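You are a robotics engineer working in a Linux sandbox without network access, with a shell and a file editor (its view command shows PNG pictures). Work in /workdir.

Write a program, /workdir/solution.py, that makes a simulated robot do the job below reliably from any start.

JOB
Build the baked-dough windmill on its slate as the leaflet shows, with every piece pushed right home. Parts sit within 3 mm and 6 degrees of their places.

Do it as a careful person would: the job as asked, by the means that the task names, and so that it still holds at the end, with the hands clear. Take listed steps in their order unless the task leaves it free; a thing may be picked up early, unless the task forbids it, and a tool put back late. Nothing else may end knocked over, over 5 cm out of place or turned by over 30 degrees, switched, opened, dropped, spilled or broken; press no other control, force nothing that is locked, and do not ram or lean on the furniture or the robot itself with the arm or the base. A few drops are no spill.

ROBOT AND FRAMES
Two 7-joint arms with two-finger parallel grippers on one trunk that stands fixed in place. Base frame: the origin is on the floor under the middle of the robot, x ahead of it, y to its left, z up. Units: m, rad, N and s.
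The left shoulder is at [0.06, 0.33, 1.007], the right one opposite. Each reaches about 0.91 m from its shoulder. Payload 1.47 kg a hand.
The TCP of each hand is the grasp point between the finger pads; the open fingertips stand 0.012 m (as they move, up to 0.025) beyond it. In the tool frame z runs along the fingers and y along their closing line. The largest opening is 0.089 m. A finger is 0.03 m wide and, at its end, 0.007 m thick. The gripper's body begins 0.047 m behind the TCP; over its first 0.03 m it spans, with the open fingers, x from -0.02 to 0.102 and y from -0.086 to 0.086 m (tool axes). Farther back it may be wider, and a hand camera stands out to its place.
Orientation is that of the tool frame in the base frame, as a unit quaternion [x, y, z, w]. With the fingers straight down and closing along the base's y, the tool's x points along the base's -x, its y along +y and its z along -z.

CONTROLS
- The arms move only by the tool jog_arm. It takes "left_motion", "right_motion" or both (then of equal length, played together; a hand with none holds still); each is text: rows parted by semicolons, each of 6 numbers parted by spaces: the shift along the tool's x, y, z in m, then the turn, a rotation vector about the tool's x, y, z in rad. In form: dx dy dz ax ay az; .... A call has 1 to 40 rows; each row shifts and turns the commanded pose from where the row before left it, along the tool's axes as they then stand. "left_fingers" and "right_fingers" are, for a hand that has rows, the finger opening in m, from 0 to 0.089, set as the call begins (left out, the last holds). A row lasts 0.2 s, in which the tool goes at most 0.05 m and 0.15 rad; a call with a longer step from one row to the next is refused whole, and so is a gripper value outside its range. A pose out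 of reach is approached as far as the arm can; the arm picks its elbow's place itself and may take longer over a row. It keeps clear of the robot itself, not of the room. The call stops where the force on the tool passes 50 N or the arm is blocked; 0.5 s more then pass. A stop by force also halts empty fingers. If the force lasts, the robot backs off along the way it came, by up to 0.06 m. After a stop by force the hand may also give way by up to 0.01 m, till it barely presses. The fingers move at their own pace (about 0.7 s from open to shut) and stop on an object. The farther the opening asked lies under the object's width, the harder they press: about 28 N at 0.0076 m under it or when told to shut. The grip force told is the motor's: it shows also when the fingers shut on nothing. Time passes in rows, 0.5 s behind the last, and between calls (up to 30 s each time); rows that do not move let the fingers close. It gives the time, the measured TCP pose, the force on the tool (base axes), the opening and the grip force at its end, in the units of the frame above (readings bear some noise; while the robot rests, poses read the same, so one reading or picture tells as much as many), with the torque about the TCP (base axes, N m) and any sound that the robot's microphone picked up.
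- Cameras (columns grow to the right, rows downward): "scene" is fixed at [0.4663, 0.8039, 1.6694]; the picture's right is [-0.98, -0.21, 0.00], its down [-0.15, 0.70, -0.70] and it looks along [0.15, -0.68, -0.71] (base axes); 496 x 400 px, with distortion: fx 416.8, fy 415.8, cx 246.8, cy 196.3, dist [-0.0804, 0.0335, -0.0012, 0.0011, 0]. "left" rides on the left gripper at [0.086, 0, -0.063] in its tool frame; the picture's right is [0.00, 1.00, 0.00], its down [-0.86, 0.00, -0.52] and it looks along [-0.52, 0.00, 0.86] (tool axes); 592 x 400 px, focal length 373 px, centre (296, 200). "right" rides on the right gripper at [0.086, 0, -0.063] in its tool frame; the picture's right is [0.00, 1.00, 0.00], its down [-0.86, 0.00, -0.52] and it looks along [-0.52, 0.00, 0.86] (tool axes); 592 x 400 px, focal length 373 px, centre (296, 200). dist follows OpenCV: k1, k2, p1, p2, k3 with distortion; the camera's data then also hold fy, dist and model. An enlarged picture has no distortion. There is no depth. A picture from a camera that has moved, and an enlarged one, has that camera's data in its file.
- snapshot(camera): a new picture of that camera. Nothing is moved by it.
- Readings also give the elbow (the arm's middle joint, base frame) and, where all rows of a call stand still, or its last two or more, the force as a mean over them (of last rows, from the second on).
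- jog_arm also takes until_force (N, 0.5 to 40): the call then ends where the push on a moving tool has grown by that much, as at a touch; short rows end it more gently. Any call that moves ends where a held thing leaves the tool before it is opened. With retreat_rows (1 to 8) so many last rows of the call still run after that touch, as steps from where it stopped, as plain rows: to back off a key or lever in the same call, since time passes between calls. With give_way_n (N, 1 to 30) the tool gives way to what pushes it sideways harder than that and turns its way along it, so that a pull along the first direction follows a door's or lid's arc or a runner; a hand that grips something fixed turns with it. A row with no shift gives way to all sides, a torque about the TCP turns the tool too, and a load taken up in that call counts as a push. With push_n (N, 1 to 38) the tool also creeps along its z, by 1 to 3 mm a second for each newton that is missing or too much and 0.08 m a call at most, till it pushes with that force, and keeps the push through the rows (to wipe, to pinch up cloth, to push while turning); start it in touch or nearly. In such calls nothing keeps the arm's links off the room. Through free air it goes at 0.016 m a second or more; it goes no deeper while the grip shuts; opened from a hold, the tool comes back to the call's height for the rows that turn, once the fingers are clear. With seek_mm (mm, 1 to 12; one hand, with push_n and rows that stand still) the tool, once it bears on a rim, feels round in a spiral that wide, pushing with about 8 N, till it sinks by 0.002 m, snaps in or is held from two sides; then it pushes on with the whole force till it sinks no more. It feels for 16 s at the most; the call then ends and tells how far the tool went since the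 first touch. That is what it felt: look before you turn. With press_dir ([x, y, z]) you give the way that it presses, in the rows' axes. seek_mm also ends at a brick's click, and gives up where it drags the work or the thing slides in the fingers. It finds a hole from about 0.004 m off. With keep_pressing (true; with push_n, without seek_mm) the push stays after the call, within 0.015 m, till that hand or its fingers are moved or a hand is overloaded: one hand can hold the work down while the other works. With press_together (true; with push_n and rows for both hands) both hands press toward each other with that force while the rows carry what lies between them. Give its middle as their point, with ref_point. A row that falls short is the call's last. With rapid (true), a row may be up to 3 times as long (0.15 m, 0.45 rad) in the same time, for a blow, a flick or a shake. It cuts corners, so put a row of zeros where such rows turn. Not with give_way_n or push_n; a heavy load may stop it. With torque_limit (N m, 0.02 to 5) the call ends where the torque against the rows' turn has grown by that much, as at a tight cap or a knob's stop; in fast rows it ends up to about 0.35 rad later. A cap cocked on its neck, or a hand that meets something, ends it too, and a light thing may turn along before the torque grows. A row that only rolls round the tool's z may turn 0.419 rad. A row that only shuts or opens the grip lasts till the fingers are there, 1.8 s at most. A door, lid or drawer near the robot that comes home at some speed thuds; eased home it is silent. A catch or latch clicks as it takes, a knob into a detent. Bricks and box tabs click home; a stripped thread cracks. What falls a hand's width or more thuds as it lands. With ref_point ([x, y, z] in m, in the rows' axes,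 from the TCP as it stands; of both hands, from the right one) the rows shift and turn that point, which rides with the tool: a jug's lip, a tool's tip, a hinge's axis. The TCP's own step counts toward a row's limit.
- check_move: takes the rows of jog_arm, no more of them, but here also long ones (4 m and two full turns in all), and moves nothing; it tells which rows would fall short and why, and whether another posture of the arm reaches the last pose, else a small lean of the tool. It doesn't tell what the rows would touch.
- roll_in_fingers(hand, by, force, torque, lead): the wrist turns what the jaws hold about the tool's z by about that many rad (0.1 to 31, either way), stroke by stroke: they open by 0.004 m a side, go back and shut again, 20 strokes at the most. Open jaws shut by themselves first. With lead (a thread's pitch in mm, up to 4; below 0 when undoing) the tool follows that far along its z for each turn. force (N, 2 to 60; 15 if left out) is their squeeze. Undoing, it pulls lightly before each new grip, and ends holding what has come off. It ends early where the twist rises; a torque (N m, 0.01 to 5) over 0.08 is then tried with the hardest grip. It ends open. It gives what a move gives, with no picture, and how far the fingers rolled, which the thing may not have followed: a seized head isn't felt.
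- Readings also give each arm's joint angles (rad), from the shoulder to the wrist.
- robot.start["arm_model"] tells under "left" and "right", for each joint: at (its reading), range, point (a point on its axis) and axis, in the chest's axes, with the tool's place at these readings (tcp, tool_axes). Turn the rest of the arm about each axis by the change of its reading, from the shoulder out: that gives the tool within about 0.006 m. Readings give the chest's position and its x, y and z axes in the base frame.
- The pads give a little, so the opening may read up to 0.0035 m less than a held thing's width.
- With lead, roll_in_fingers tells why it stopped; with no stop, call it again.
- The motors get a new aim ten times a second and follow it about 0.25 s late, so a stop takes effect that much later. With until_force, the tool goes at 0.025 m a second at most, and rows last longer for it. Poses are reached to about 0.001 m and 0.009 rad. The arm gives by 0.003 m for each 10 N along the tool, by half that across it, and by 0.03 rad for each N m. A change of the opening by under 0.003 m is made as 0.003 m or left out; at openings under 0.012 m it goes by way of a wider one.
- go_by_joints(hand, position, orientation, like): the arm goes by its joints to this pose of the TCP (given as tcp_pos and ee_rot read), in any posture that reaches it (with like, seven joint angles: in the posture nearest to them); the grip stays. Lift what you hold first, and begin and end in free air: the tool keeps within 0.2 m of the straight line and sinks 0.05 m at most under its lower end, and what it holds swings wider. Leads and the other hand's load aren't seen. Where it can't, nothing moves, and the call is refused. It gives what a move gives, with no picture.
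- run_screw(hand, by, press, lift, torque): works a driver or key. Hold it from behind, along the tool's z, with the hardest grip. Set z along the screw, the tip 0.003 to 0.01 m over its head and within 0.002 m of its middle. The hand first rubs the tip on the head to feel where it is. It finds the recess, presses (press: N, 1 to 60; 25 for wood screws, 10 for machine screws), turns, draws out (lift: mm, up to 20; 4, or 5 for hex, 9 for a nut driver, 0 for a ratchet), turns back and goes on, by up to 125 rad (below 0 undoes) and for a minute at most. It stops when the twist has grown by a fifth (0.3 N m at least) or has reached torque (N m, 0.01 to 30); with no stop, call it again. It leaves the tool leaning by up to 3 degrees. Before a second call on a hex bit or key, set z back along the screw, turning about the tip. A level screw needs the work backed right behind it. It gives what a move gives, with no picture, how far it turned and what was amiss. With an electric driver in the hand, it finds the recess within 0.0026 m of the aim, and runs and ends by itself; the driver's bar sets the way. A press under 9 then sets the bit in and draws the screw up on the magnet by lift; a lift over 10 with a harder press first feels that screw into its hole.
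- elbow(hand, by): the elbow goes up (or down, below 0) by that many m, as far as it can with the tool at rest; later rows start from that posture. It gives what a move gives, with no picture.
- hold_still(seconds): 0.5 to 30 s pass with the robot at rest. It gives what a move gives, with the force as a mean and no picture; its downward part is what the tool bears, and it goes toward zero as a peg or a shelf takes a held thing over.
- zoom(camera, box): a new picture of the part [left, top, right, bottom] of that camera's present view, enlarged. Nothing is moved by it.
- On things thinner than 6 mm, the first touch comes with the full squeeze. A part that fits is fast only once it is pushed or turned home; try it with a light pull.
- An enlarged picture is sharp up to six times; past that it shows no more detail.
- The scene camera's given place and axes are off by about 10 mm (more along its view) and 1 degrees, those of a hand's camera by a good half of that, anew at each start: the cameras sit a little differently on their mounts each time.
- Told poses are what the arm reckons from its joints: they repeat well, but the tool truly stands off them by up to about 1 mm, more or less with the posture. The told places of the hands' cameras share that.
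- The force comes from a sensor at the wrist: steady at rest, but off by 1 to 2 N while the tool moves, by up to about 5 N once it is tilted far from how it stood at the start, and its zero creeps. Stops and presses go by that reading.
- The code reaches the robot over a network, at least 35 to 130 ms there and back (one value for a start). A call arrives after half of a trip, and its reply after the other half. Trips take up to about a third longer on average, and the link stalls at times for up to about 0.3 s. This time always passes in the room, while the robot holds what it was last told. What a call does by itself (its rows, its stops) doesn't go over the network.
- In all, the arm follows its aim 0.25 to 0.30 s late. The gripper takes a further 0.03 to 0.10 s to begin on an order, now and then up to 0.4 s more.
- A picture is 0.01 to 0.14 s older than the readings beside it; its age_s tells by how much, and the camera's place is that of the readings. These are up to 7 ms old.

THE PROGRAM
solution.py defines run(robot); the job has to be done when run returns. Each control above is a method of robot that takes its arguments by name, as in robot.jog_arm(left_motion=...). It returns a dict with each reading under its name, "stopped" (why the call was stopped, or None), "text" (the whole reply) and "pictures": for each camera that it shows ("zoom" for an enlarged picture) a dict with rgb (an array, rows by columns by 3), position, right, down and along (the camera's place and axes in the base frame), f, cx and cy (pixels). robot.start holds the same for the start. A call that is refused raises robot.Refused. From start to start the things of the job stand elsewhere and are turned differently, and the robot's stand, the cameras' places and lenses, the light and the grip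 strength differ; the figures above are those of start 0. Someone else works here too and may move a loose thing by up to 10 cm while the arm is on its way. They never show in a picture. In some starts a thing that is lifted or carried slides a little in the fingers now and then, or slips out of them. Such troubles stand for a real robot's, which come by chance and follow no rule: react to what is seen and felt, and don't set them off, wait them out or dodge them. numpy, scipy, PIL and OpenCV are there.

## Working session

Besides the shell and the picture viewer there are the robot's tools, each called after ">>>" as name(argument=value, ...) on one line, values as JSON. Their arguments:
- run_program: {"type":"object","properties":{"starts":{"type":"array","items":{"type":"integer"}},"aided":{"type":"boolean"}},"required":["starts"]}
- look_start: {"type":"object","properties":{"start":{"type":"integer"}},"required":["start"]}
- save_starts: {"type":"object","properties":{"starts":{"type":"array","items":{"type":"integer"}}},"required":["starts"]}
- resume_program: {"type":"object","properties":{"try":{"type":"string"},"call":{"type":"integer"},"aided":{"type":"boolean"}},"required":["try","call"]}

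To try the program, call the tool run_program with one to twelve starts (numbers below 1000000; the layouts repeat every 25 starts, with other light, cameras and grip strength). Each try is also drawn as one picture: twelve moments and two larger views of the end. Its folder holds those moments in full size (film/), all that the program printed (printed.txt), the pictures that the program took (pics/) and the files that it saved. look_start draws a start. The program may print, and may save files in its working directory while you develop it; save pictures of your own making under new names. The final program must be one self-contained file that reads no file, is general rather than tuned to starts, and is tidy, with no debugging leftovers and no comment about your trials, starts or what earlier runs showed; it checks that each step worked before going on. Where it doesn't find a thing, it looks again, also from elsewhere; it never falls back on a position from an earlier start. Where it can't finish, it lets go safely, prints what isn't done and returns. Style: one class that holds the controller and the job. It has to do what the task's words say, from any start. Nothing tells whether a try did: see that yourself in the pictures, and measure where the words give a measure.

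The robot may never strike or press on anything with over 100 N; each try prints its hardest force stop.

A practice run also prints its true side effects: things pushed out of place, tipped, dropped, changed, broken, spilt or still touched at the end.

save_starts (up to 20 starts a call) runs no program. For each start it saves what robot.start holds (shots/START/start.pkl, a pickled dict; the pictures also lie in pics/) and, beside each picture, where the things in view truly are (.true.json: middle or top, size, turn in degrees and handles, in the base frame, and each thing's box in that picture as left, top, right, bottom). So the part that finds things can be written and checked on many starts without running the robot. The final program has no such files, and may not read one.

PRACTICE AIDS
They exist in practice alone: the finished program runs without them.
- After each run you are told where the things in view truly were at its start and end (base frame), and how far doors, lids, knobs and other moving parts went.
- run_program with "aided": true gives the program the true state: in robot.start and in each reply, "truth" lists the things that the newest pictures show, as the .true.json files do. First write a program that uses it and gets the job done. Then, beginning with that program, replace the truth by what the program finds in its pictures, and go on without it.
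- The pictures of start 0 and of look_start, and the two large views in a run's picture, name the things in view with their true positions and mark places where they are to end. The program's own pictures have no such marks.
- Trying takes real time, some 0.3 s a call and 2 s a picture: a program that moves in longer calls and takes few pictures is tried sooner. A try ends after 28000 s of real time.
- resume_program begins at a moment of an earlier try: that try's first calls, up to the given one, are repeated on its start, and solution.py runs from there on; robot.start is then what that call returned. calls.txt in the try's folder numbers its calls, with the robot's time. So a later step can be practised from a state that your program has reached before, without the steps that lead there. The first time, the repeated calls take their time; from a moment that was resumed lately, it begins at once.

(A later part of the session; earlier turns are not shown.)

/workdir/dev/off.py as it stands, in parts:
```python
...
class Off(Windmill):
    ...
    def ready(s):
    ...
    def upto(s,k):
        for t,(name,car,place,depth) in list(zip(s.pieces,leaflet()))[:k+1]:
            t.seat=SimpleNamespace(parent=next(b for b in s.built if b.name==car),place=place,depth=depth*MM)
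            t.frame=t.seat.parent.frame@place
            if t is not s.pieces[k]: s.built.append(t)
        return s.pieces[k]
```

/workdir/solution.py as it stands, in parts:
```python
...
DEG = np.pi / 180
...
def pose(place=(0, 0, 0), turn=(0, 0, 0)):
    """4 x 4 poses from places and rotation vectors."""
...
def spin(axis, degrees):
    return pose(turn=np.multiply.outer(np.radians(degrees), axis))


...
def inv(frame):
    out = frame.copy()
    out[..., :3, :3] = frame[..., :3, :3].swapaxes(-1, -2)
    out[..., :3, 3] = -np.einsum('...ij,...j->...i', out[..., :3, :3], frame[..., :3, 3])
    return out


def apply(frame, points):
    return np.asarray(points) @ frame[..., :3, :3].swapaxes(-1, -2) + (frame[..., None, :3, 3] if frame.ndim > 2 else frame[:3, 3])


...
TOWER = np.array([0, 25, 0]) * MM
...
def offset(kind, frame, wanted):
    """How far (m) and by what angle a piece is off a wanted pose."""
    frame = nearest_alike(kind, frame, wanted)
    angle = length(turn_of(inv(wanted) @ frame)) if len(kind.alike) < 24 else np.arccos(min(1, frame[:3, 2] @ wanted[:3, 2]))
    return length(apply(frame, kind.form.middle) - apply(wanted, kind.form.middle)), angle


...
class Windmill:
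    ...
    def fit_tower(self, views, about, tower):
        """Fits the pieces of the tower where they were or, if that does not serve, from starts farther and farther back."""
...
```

View /tmp/end0.png

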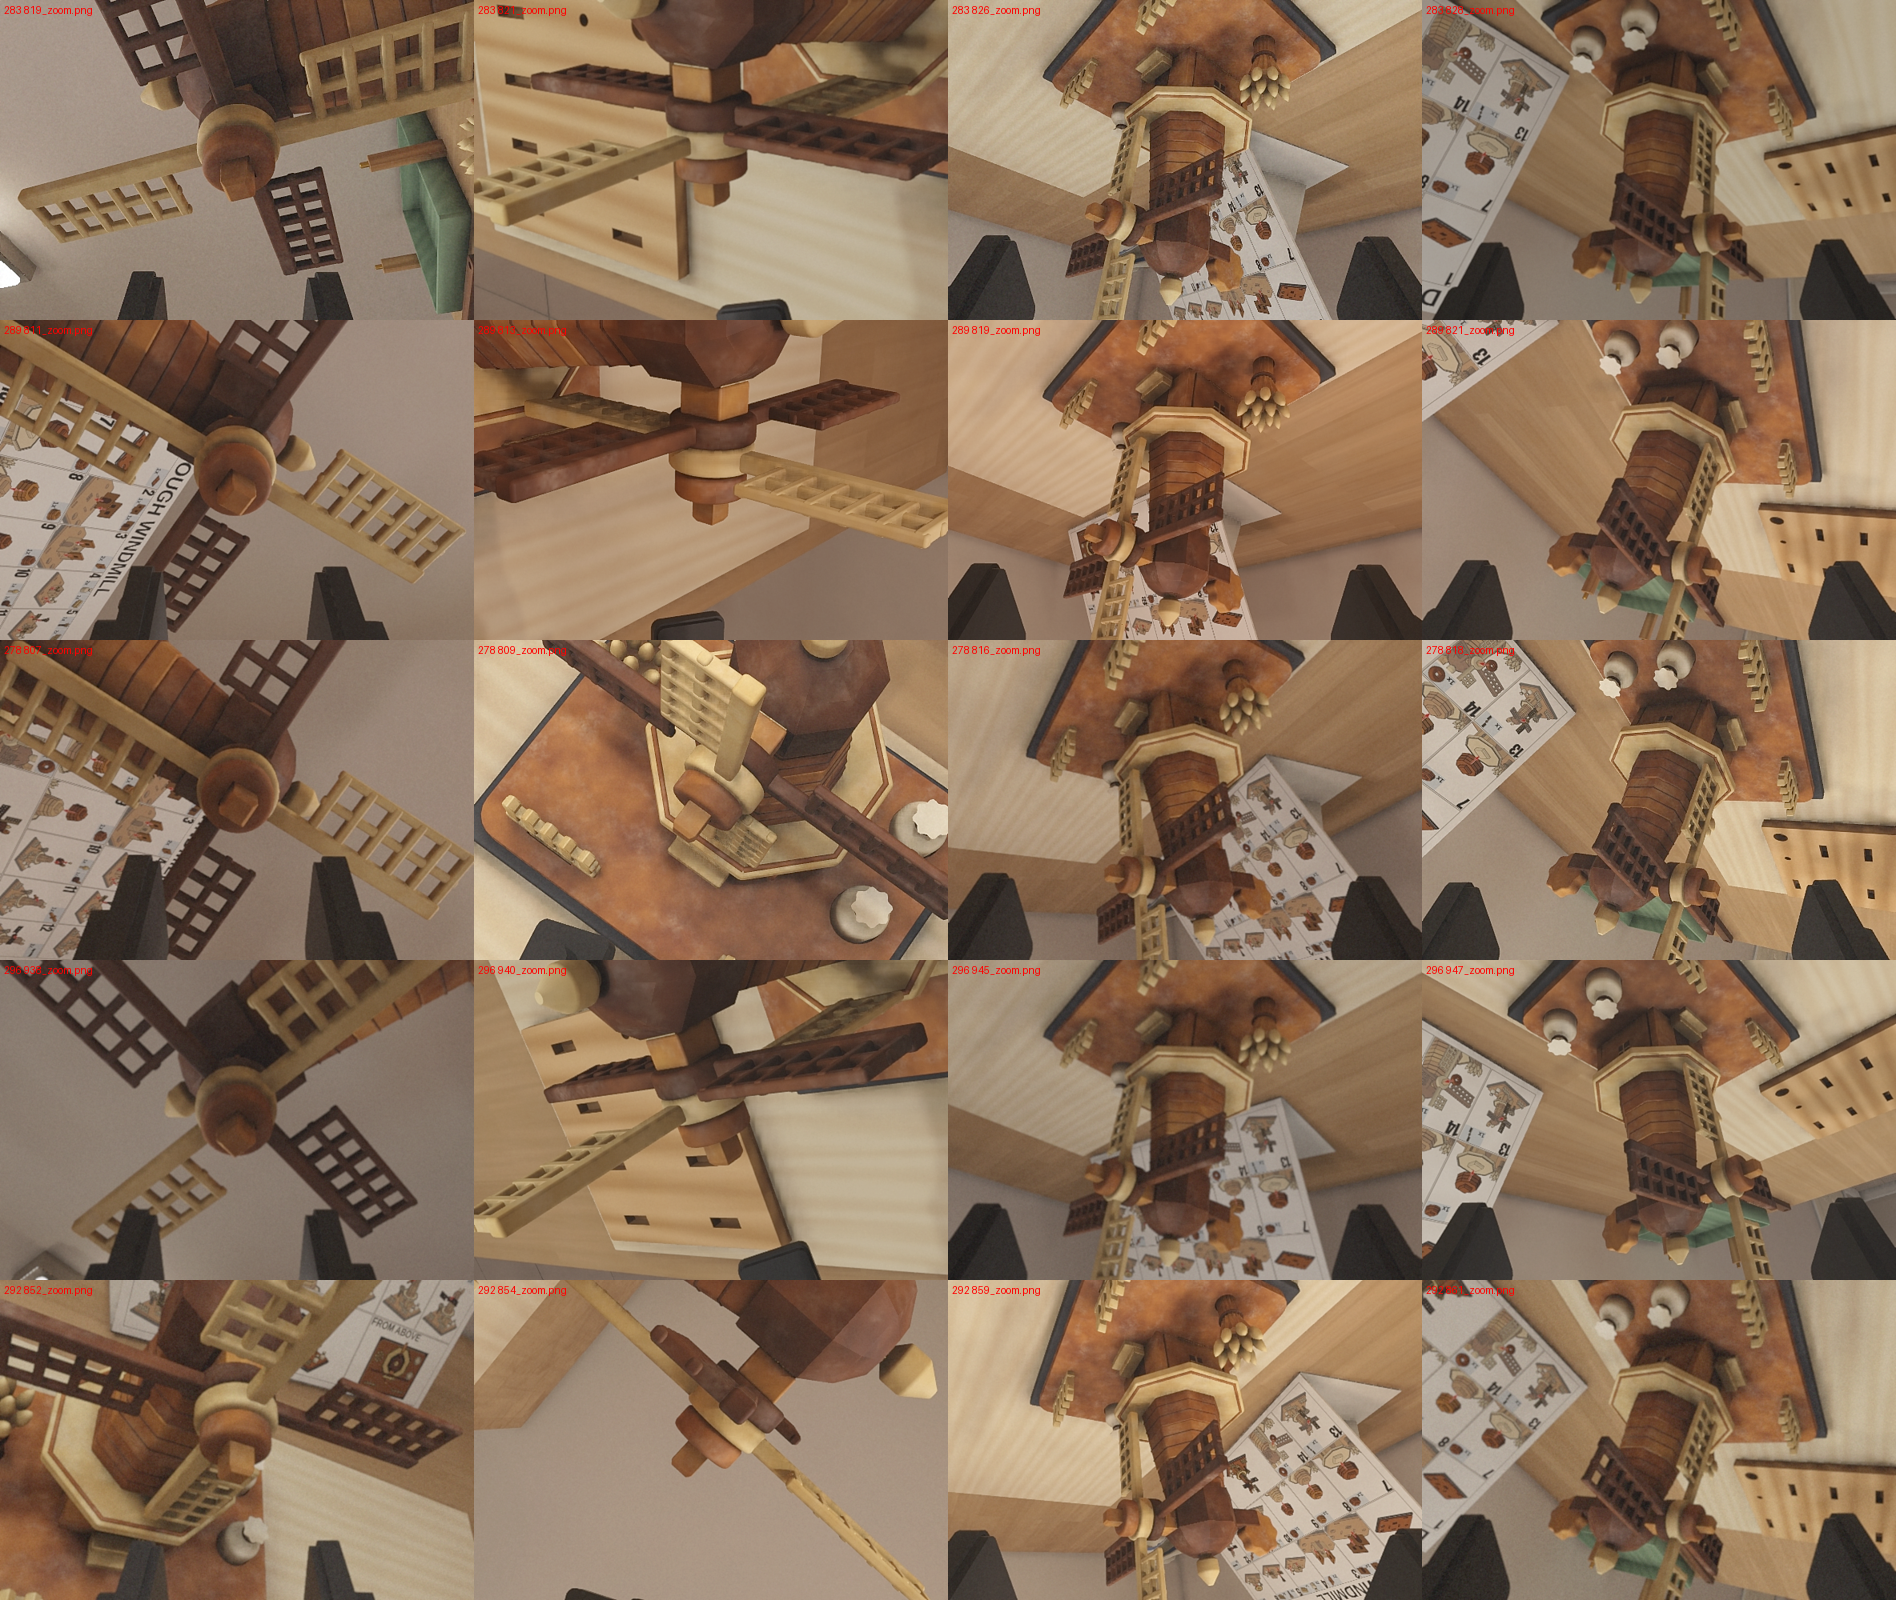

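View /tmp/end1.png

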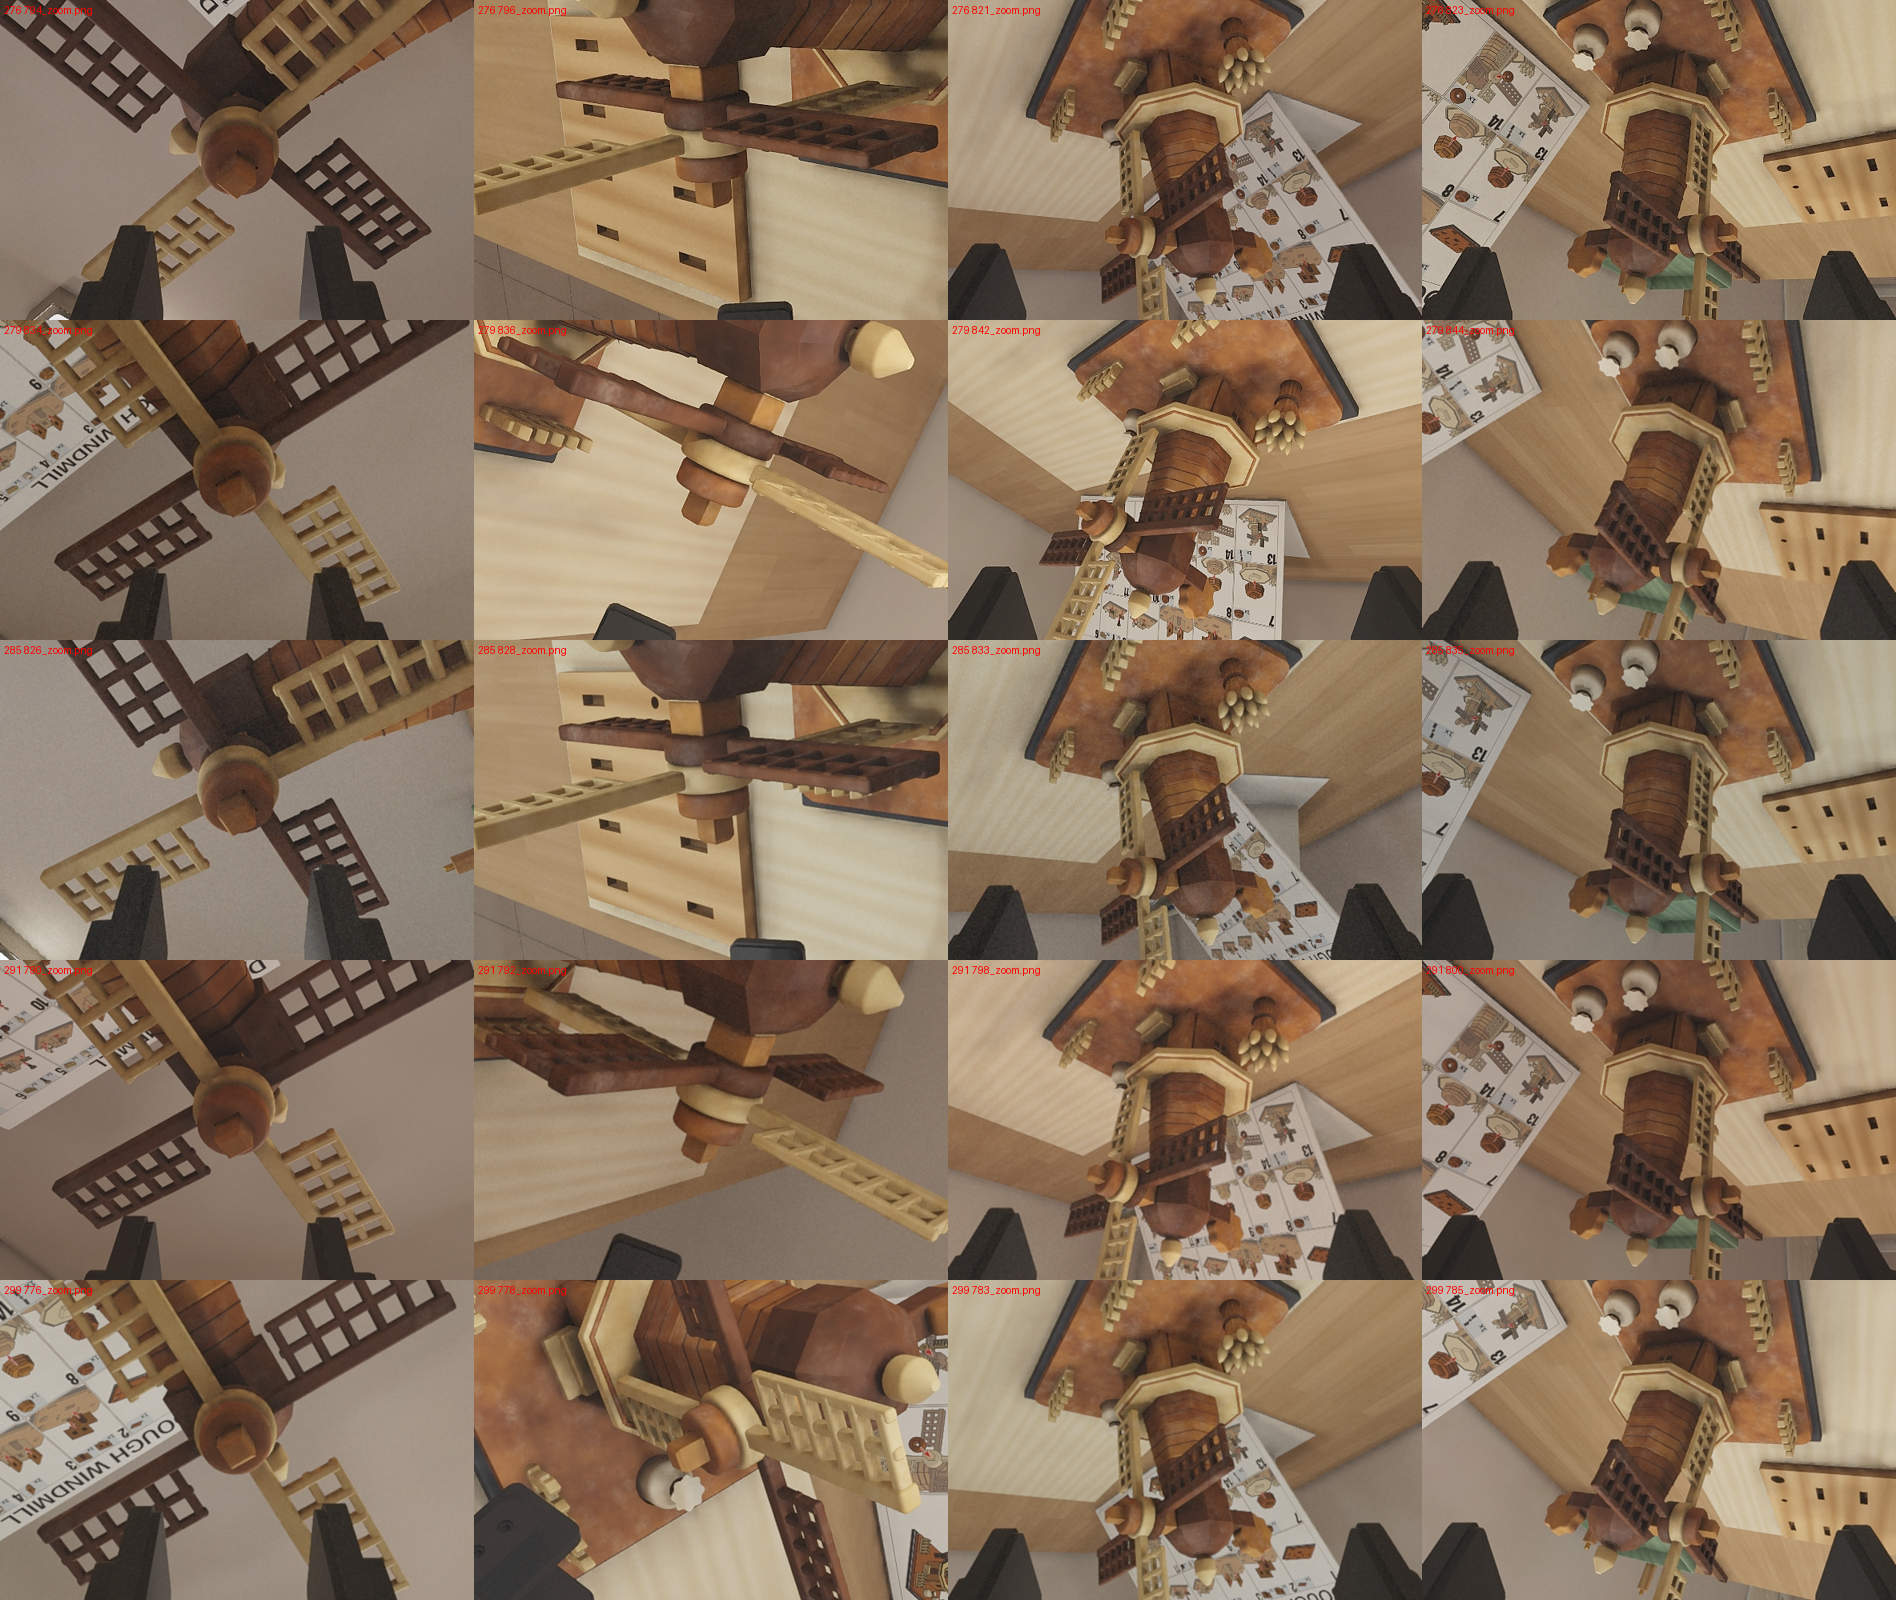

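```bash
cd /workdir && cat > dev/o6.py <<'E'
from off import *
from multiprocessing import Pool
def one(s):
    d=f'runs/034_start{s}'; w=Off(d).ready()
    if s==292: w.base.frame=pose([0.676,-0.074,0.774])@spin(Z,-86.4)
    t=w.upto(19); w.built.append(t)
    ns=sorted(int(os.path.basename(f).split('_')[0]) for f in glob.glob(d+'/pics/*_zoom.png'))[-2:]
    V=[w.V('left',ns[0]),w.V('right',ns[1])]
    tower=w.built[11:]
    fit=w.fit_tower(V,apply(w.base.frame,TOWER+0.09*Z),tower)
    out=f'{s} mill {fit.marks[0]:.2f} '
    for th,fr,m in zip(tower,inv(fit.moved)@np.array(fit.frames),fit.marks[1:]):
        o=offset(th.kind,fr,th.frame)
        if th.name in('roof','finial','axle','dark sail','light sail','hub cap'): out+=f'| {th.name} {o[0]*1000:.1f}mm {o[1]/DEG:.1f}d ({m:.2f}) '
    return out
if __name__=='__main__':
    with Pool(2) as p:
        for r in p.imap(one,[283,289,278,296,292,276,279,285,291,299]): print(r,flush=True)
E
export OMP_NUM_THREADS=1; timeout 300 python dev/o6.py; awk '$1>=690' runs/034_start276/calls.txt | tr '\n' ';' | cut -c1-2200; echo; cmp solution.py runs/034_start276/solution.py && echo same; grep -n "#" solution.py | cut -c1-170; grep -n "^import\|^from\|^class\|^def run" solution.py
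```

```text
283 mill 0.59 | roof 0.5mm 0.6d (0.74) | finial 1.1mm 0.4d (0.77) | axle 0.1mm 0.6d (0.77) | dark sail 0.2mm 1.1d (0.63) | light sail 0.1mm 1.1d (0.66) | hub cap 0.8mm 2.1d (0.57) 
289 mill 0.64 | roof 1.0mm 0.8d (0.76) | finial 1.1mm 0.3d (0.78) | axle 0.4mm 1.0d (0.76) | dark sail 0.7mm 1.1d (0.63) | light sail 0.6mm 1.2d (0.67) | hub cap 1.6mm 2.3d (0.58) 
278 mill 0.62 | roof 1.4mm 0.2d (0.78) | finial 1.4mm 0.2d (0.67) | axle 0.7mm 0.7d (0.76) | dark sail 0.6mm 1.3d (0.61) | light sail 0.5mm 1.1d (0.65) | hub cap 1.1mm 2.6d (0.58) 
296 mill 0.55 | roof 1.2mm 0.4d (0.74) | finial 1.3mm 0.3d (0.70) | axle 1.2mm 0.6d (0.71) | dark sail 0.8mm 0.9d (0.52) | light sail 0.7mm 1.2d (0.60) | hub cap 1.2mm 2.8d (0.51) 
292 mill 0.55 | roof 1.6mm 1.4d (0.69) | finial 1.7mm 0.1d (0.73) | axle 1.3mm 0.6d (0.74) | dark sail 1.1mm 1.0d (0.59) | light sail 1.1mm 1.3d (0.64) | hub cap 1.2mm 2.3d (0.54) 
276 mill 0.66 | roof 1.8mm 0.5d (0.78) | finial 1.9mm 0.8d (0.77) | axle 1.5mm 1.0d (0.81) | dark sail 1.4mm 0.9d (0.66) | light sail 1.6mm 1.2d (0.69) | hub cap 1.6mm 2.2d (0.61) 
279 mill 0.65 | roof 0.9mm 0.4d (0.78) | finial 1.1mm 0.4d (0.75) | axle 0.6mm 0.5d (0.77) | dark sail 0.7mm 0.9d (0.64) | light sail 0.6mm 1.3d (0.66) | hub cap 0.9mm 2.0d (0.60) 
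285 mill 0.62 | roof 1.5mm 0.2d (0.77) | finial 1.9mm 0.4d (0.73) | axle 1.1mm 0.7d (0.77) | dark sail 1.0mm 1.1d (0.63) | light sail 1.0mm 1.3d (0.66) | hub cap 1.0mm 2.5d (0.53) 
291 mill 0.58 | roof 1.1mm 0.6d (0.75) | finial 1.9mm 0.3d (0.75) | axle 1.2mm 0.6d (0.72) | dark sail 0.9mm 1.3d (0.56) | light sail 1.2mm 1.5d (0.62) | hub cap 1.4mm 1.9d (0.60) 
299 mill 0.60 | roof 1.3mm 0.4d (0.74) | finial 1.5mm 0.3d (0.77) | axle 0.8mm 0.5d (0.77) | dark sail 0.7mm 1.2d (0.60) | light sail 0.6mm 1.1d (0.64) | hub cap 1.0mm 2.1d (0.54) 
690 1575.1 s jog_arm;691 1575.2 s snapshot;692 1576.5 s jog_arm;693 1579.9 s jog_arm;694 1581.4 s jog_arm;695 1582.6 s jog_arm;696 1584.6 s jog_arm;697 1593.2 s jog_arm;698 1598.8 s jog_arm;699 1598.8 s zoom;700 1598.8 s zoom;701 1598.9 s zoom;702 1601.4 s jog_arm;703 1601.5 s zoom;704 1601.5 s zoom;705 1601.6 s zoom;706 1603.1 s jog_arm;707 1604.6 s hold_still;708 1606.8 s jog_arm;709 1608.3 s hold_still;710 1608.3 s zoom;711 1608.4 s zoom;712 1608.5 s zoom;713 1610.2 s jog_arm;714 1611.7 s hold_still;715 1611.8 s zoom;716 1611.8 s zoom;717 1611.9 s zoom;718 1613.6 s jog_arm;719 1615.1 s hold_still;720 1615.2 s zoom;721 1615.2 s zoom;722 1615.2 s zoom;723 1617.2 s jog_arm;724 1618.7 s hold_still;725 1618.8 s zoom;726 1618.8 s zoom;727 1618.9 s zoom;728 1620.6 s jog_arm;729 1622.1 s hold_still;730 1622.2 s zoom;731 1622.2 s zoom;732 1622.3 s zoom;733 1624.4 s jog_arm;734 1625.7 s jog_arm;735 1627.7 s jog_arm;736 1627.7 s zoom;737 1627.8 s zoom;738 1627.8 s zoom;739 1627.9 s zoom;740 1635.2 s jog_arm;741 1644.1 s jog_arm;742 1647.8 s jog_arm;743 1647.9 s zoom;744 1654.6 s jog_arm;745 1654.6 s zoom;746 1662.7 s jog_arm;747 1669.8 s jog_arm;748 1671.0 s go_by_joints;749 1678.2 s jog_arm;750 1678.2 s zoom;751 1684.9 s jog_arm;752 1684.9 s zoom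;753 1692.9 s jog_arm;754 1699.4 s jog_arm;755 1707.2 s jog_arm;756 1707.2 s zoom;757 1713.9 s jog_arm;758 1714.0 s zoom;759 1721.9 s jog_arm;760 1728.4 s jog_arm;761 1736.4 s jog_arm;762 1736.4 s zoom;763 1743.1 s jog_arm;764 1743.2 s zoom;765 1751.2 s jog_arm;766 1757.6 s jog_arm;

same
19:# ---------------------------------------------------------------- poses
93:# ---------------------------------------------------------------- shapes (given in mm)
218:# ---------------------------------------------------------------- arm
295:# ---------------------------------------------------------------- the kit
296:# Every piece is drawn as it is mounted: z points away from its seat, y to the back of the mill.
449:# ---------------------------------------------------------------- gripper
496:# ---------------------------------------------------------------- pictures
649:# ---------------------------------------------------------------- finding things
651:# Brightness, redness and yellowness (logarithms) against the dough of the base, with their spreads.
876:# ---------------------------------------------------------------- grasps and paths
1017:# ---------------------------------------------------------------- the job
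1028:TIPPING = 0.9  # the level push (N) at the axle that tips the tower
1029:ASTRAY = 2.2 * MM  # a seat on the tower that seems farther aside than this is misjudged
1030:THREADED = 6.5 * MM  # how far a piece has to be on the axle to hang there
1031:TOPPLED = 10  # how far (degrees) a wall leans when it rests against its slot
1032:UPRIGHT = 1.2 * MM  # how far the top of the tower may stand aside
1033:SWEEP = 0.165  # the radius that the base needs to turn
1034:IN_SLOTS = 66 * MM  # the opening at which the fingers fit the slots of the side walls
1036:# Marks (0 to 1) for how well a shape fits the pictures, from just enough to beyond doubt.
1039:# By how much a pose may be off in a fit: three shifts and three turns.
1053:# The tries at a seat: two shifts aside, and a turn as the way that the piece's rim goes.
1078:    # ------------------------------------------------------------ the room
1117:    # ------------------------------------------------------------ moving
1228:    # ------------------------------------------------------------ looking
1554:    # ------------------------------------------------------------ choosing holds
1688:    # ------------------------------------------------------------ handling
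2025:    # ------------------------------------------------------------ the steps
2169:        self.jolted = name == 'gallery deck'  # the last moment at which a wall can be righted
2:from contextlib import suppress
3:from functools import lru_cache
4:from itertools import compress, islice, product
5:from types import SimpleNamespace
7:import cv2
8:import numpy as np
9:from scipy.spatial import ConvexHull, KDTree
10:from scipy.spatial.transform import Rotation
1059:class Windmill:
2196:def run(robot):
```

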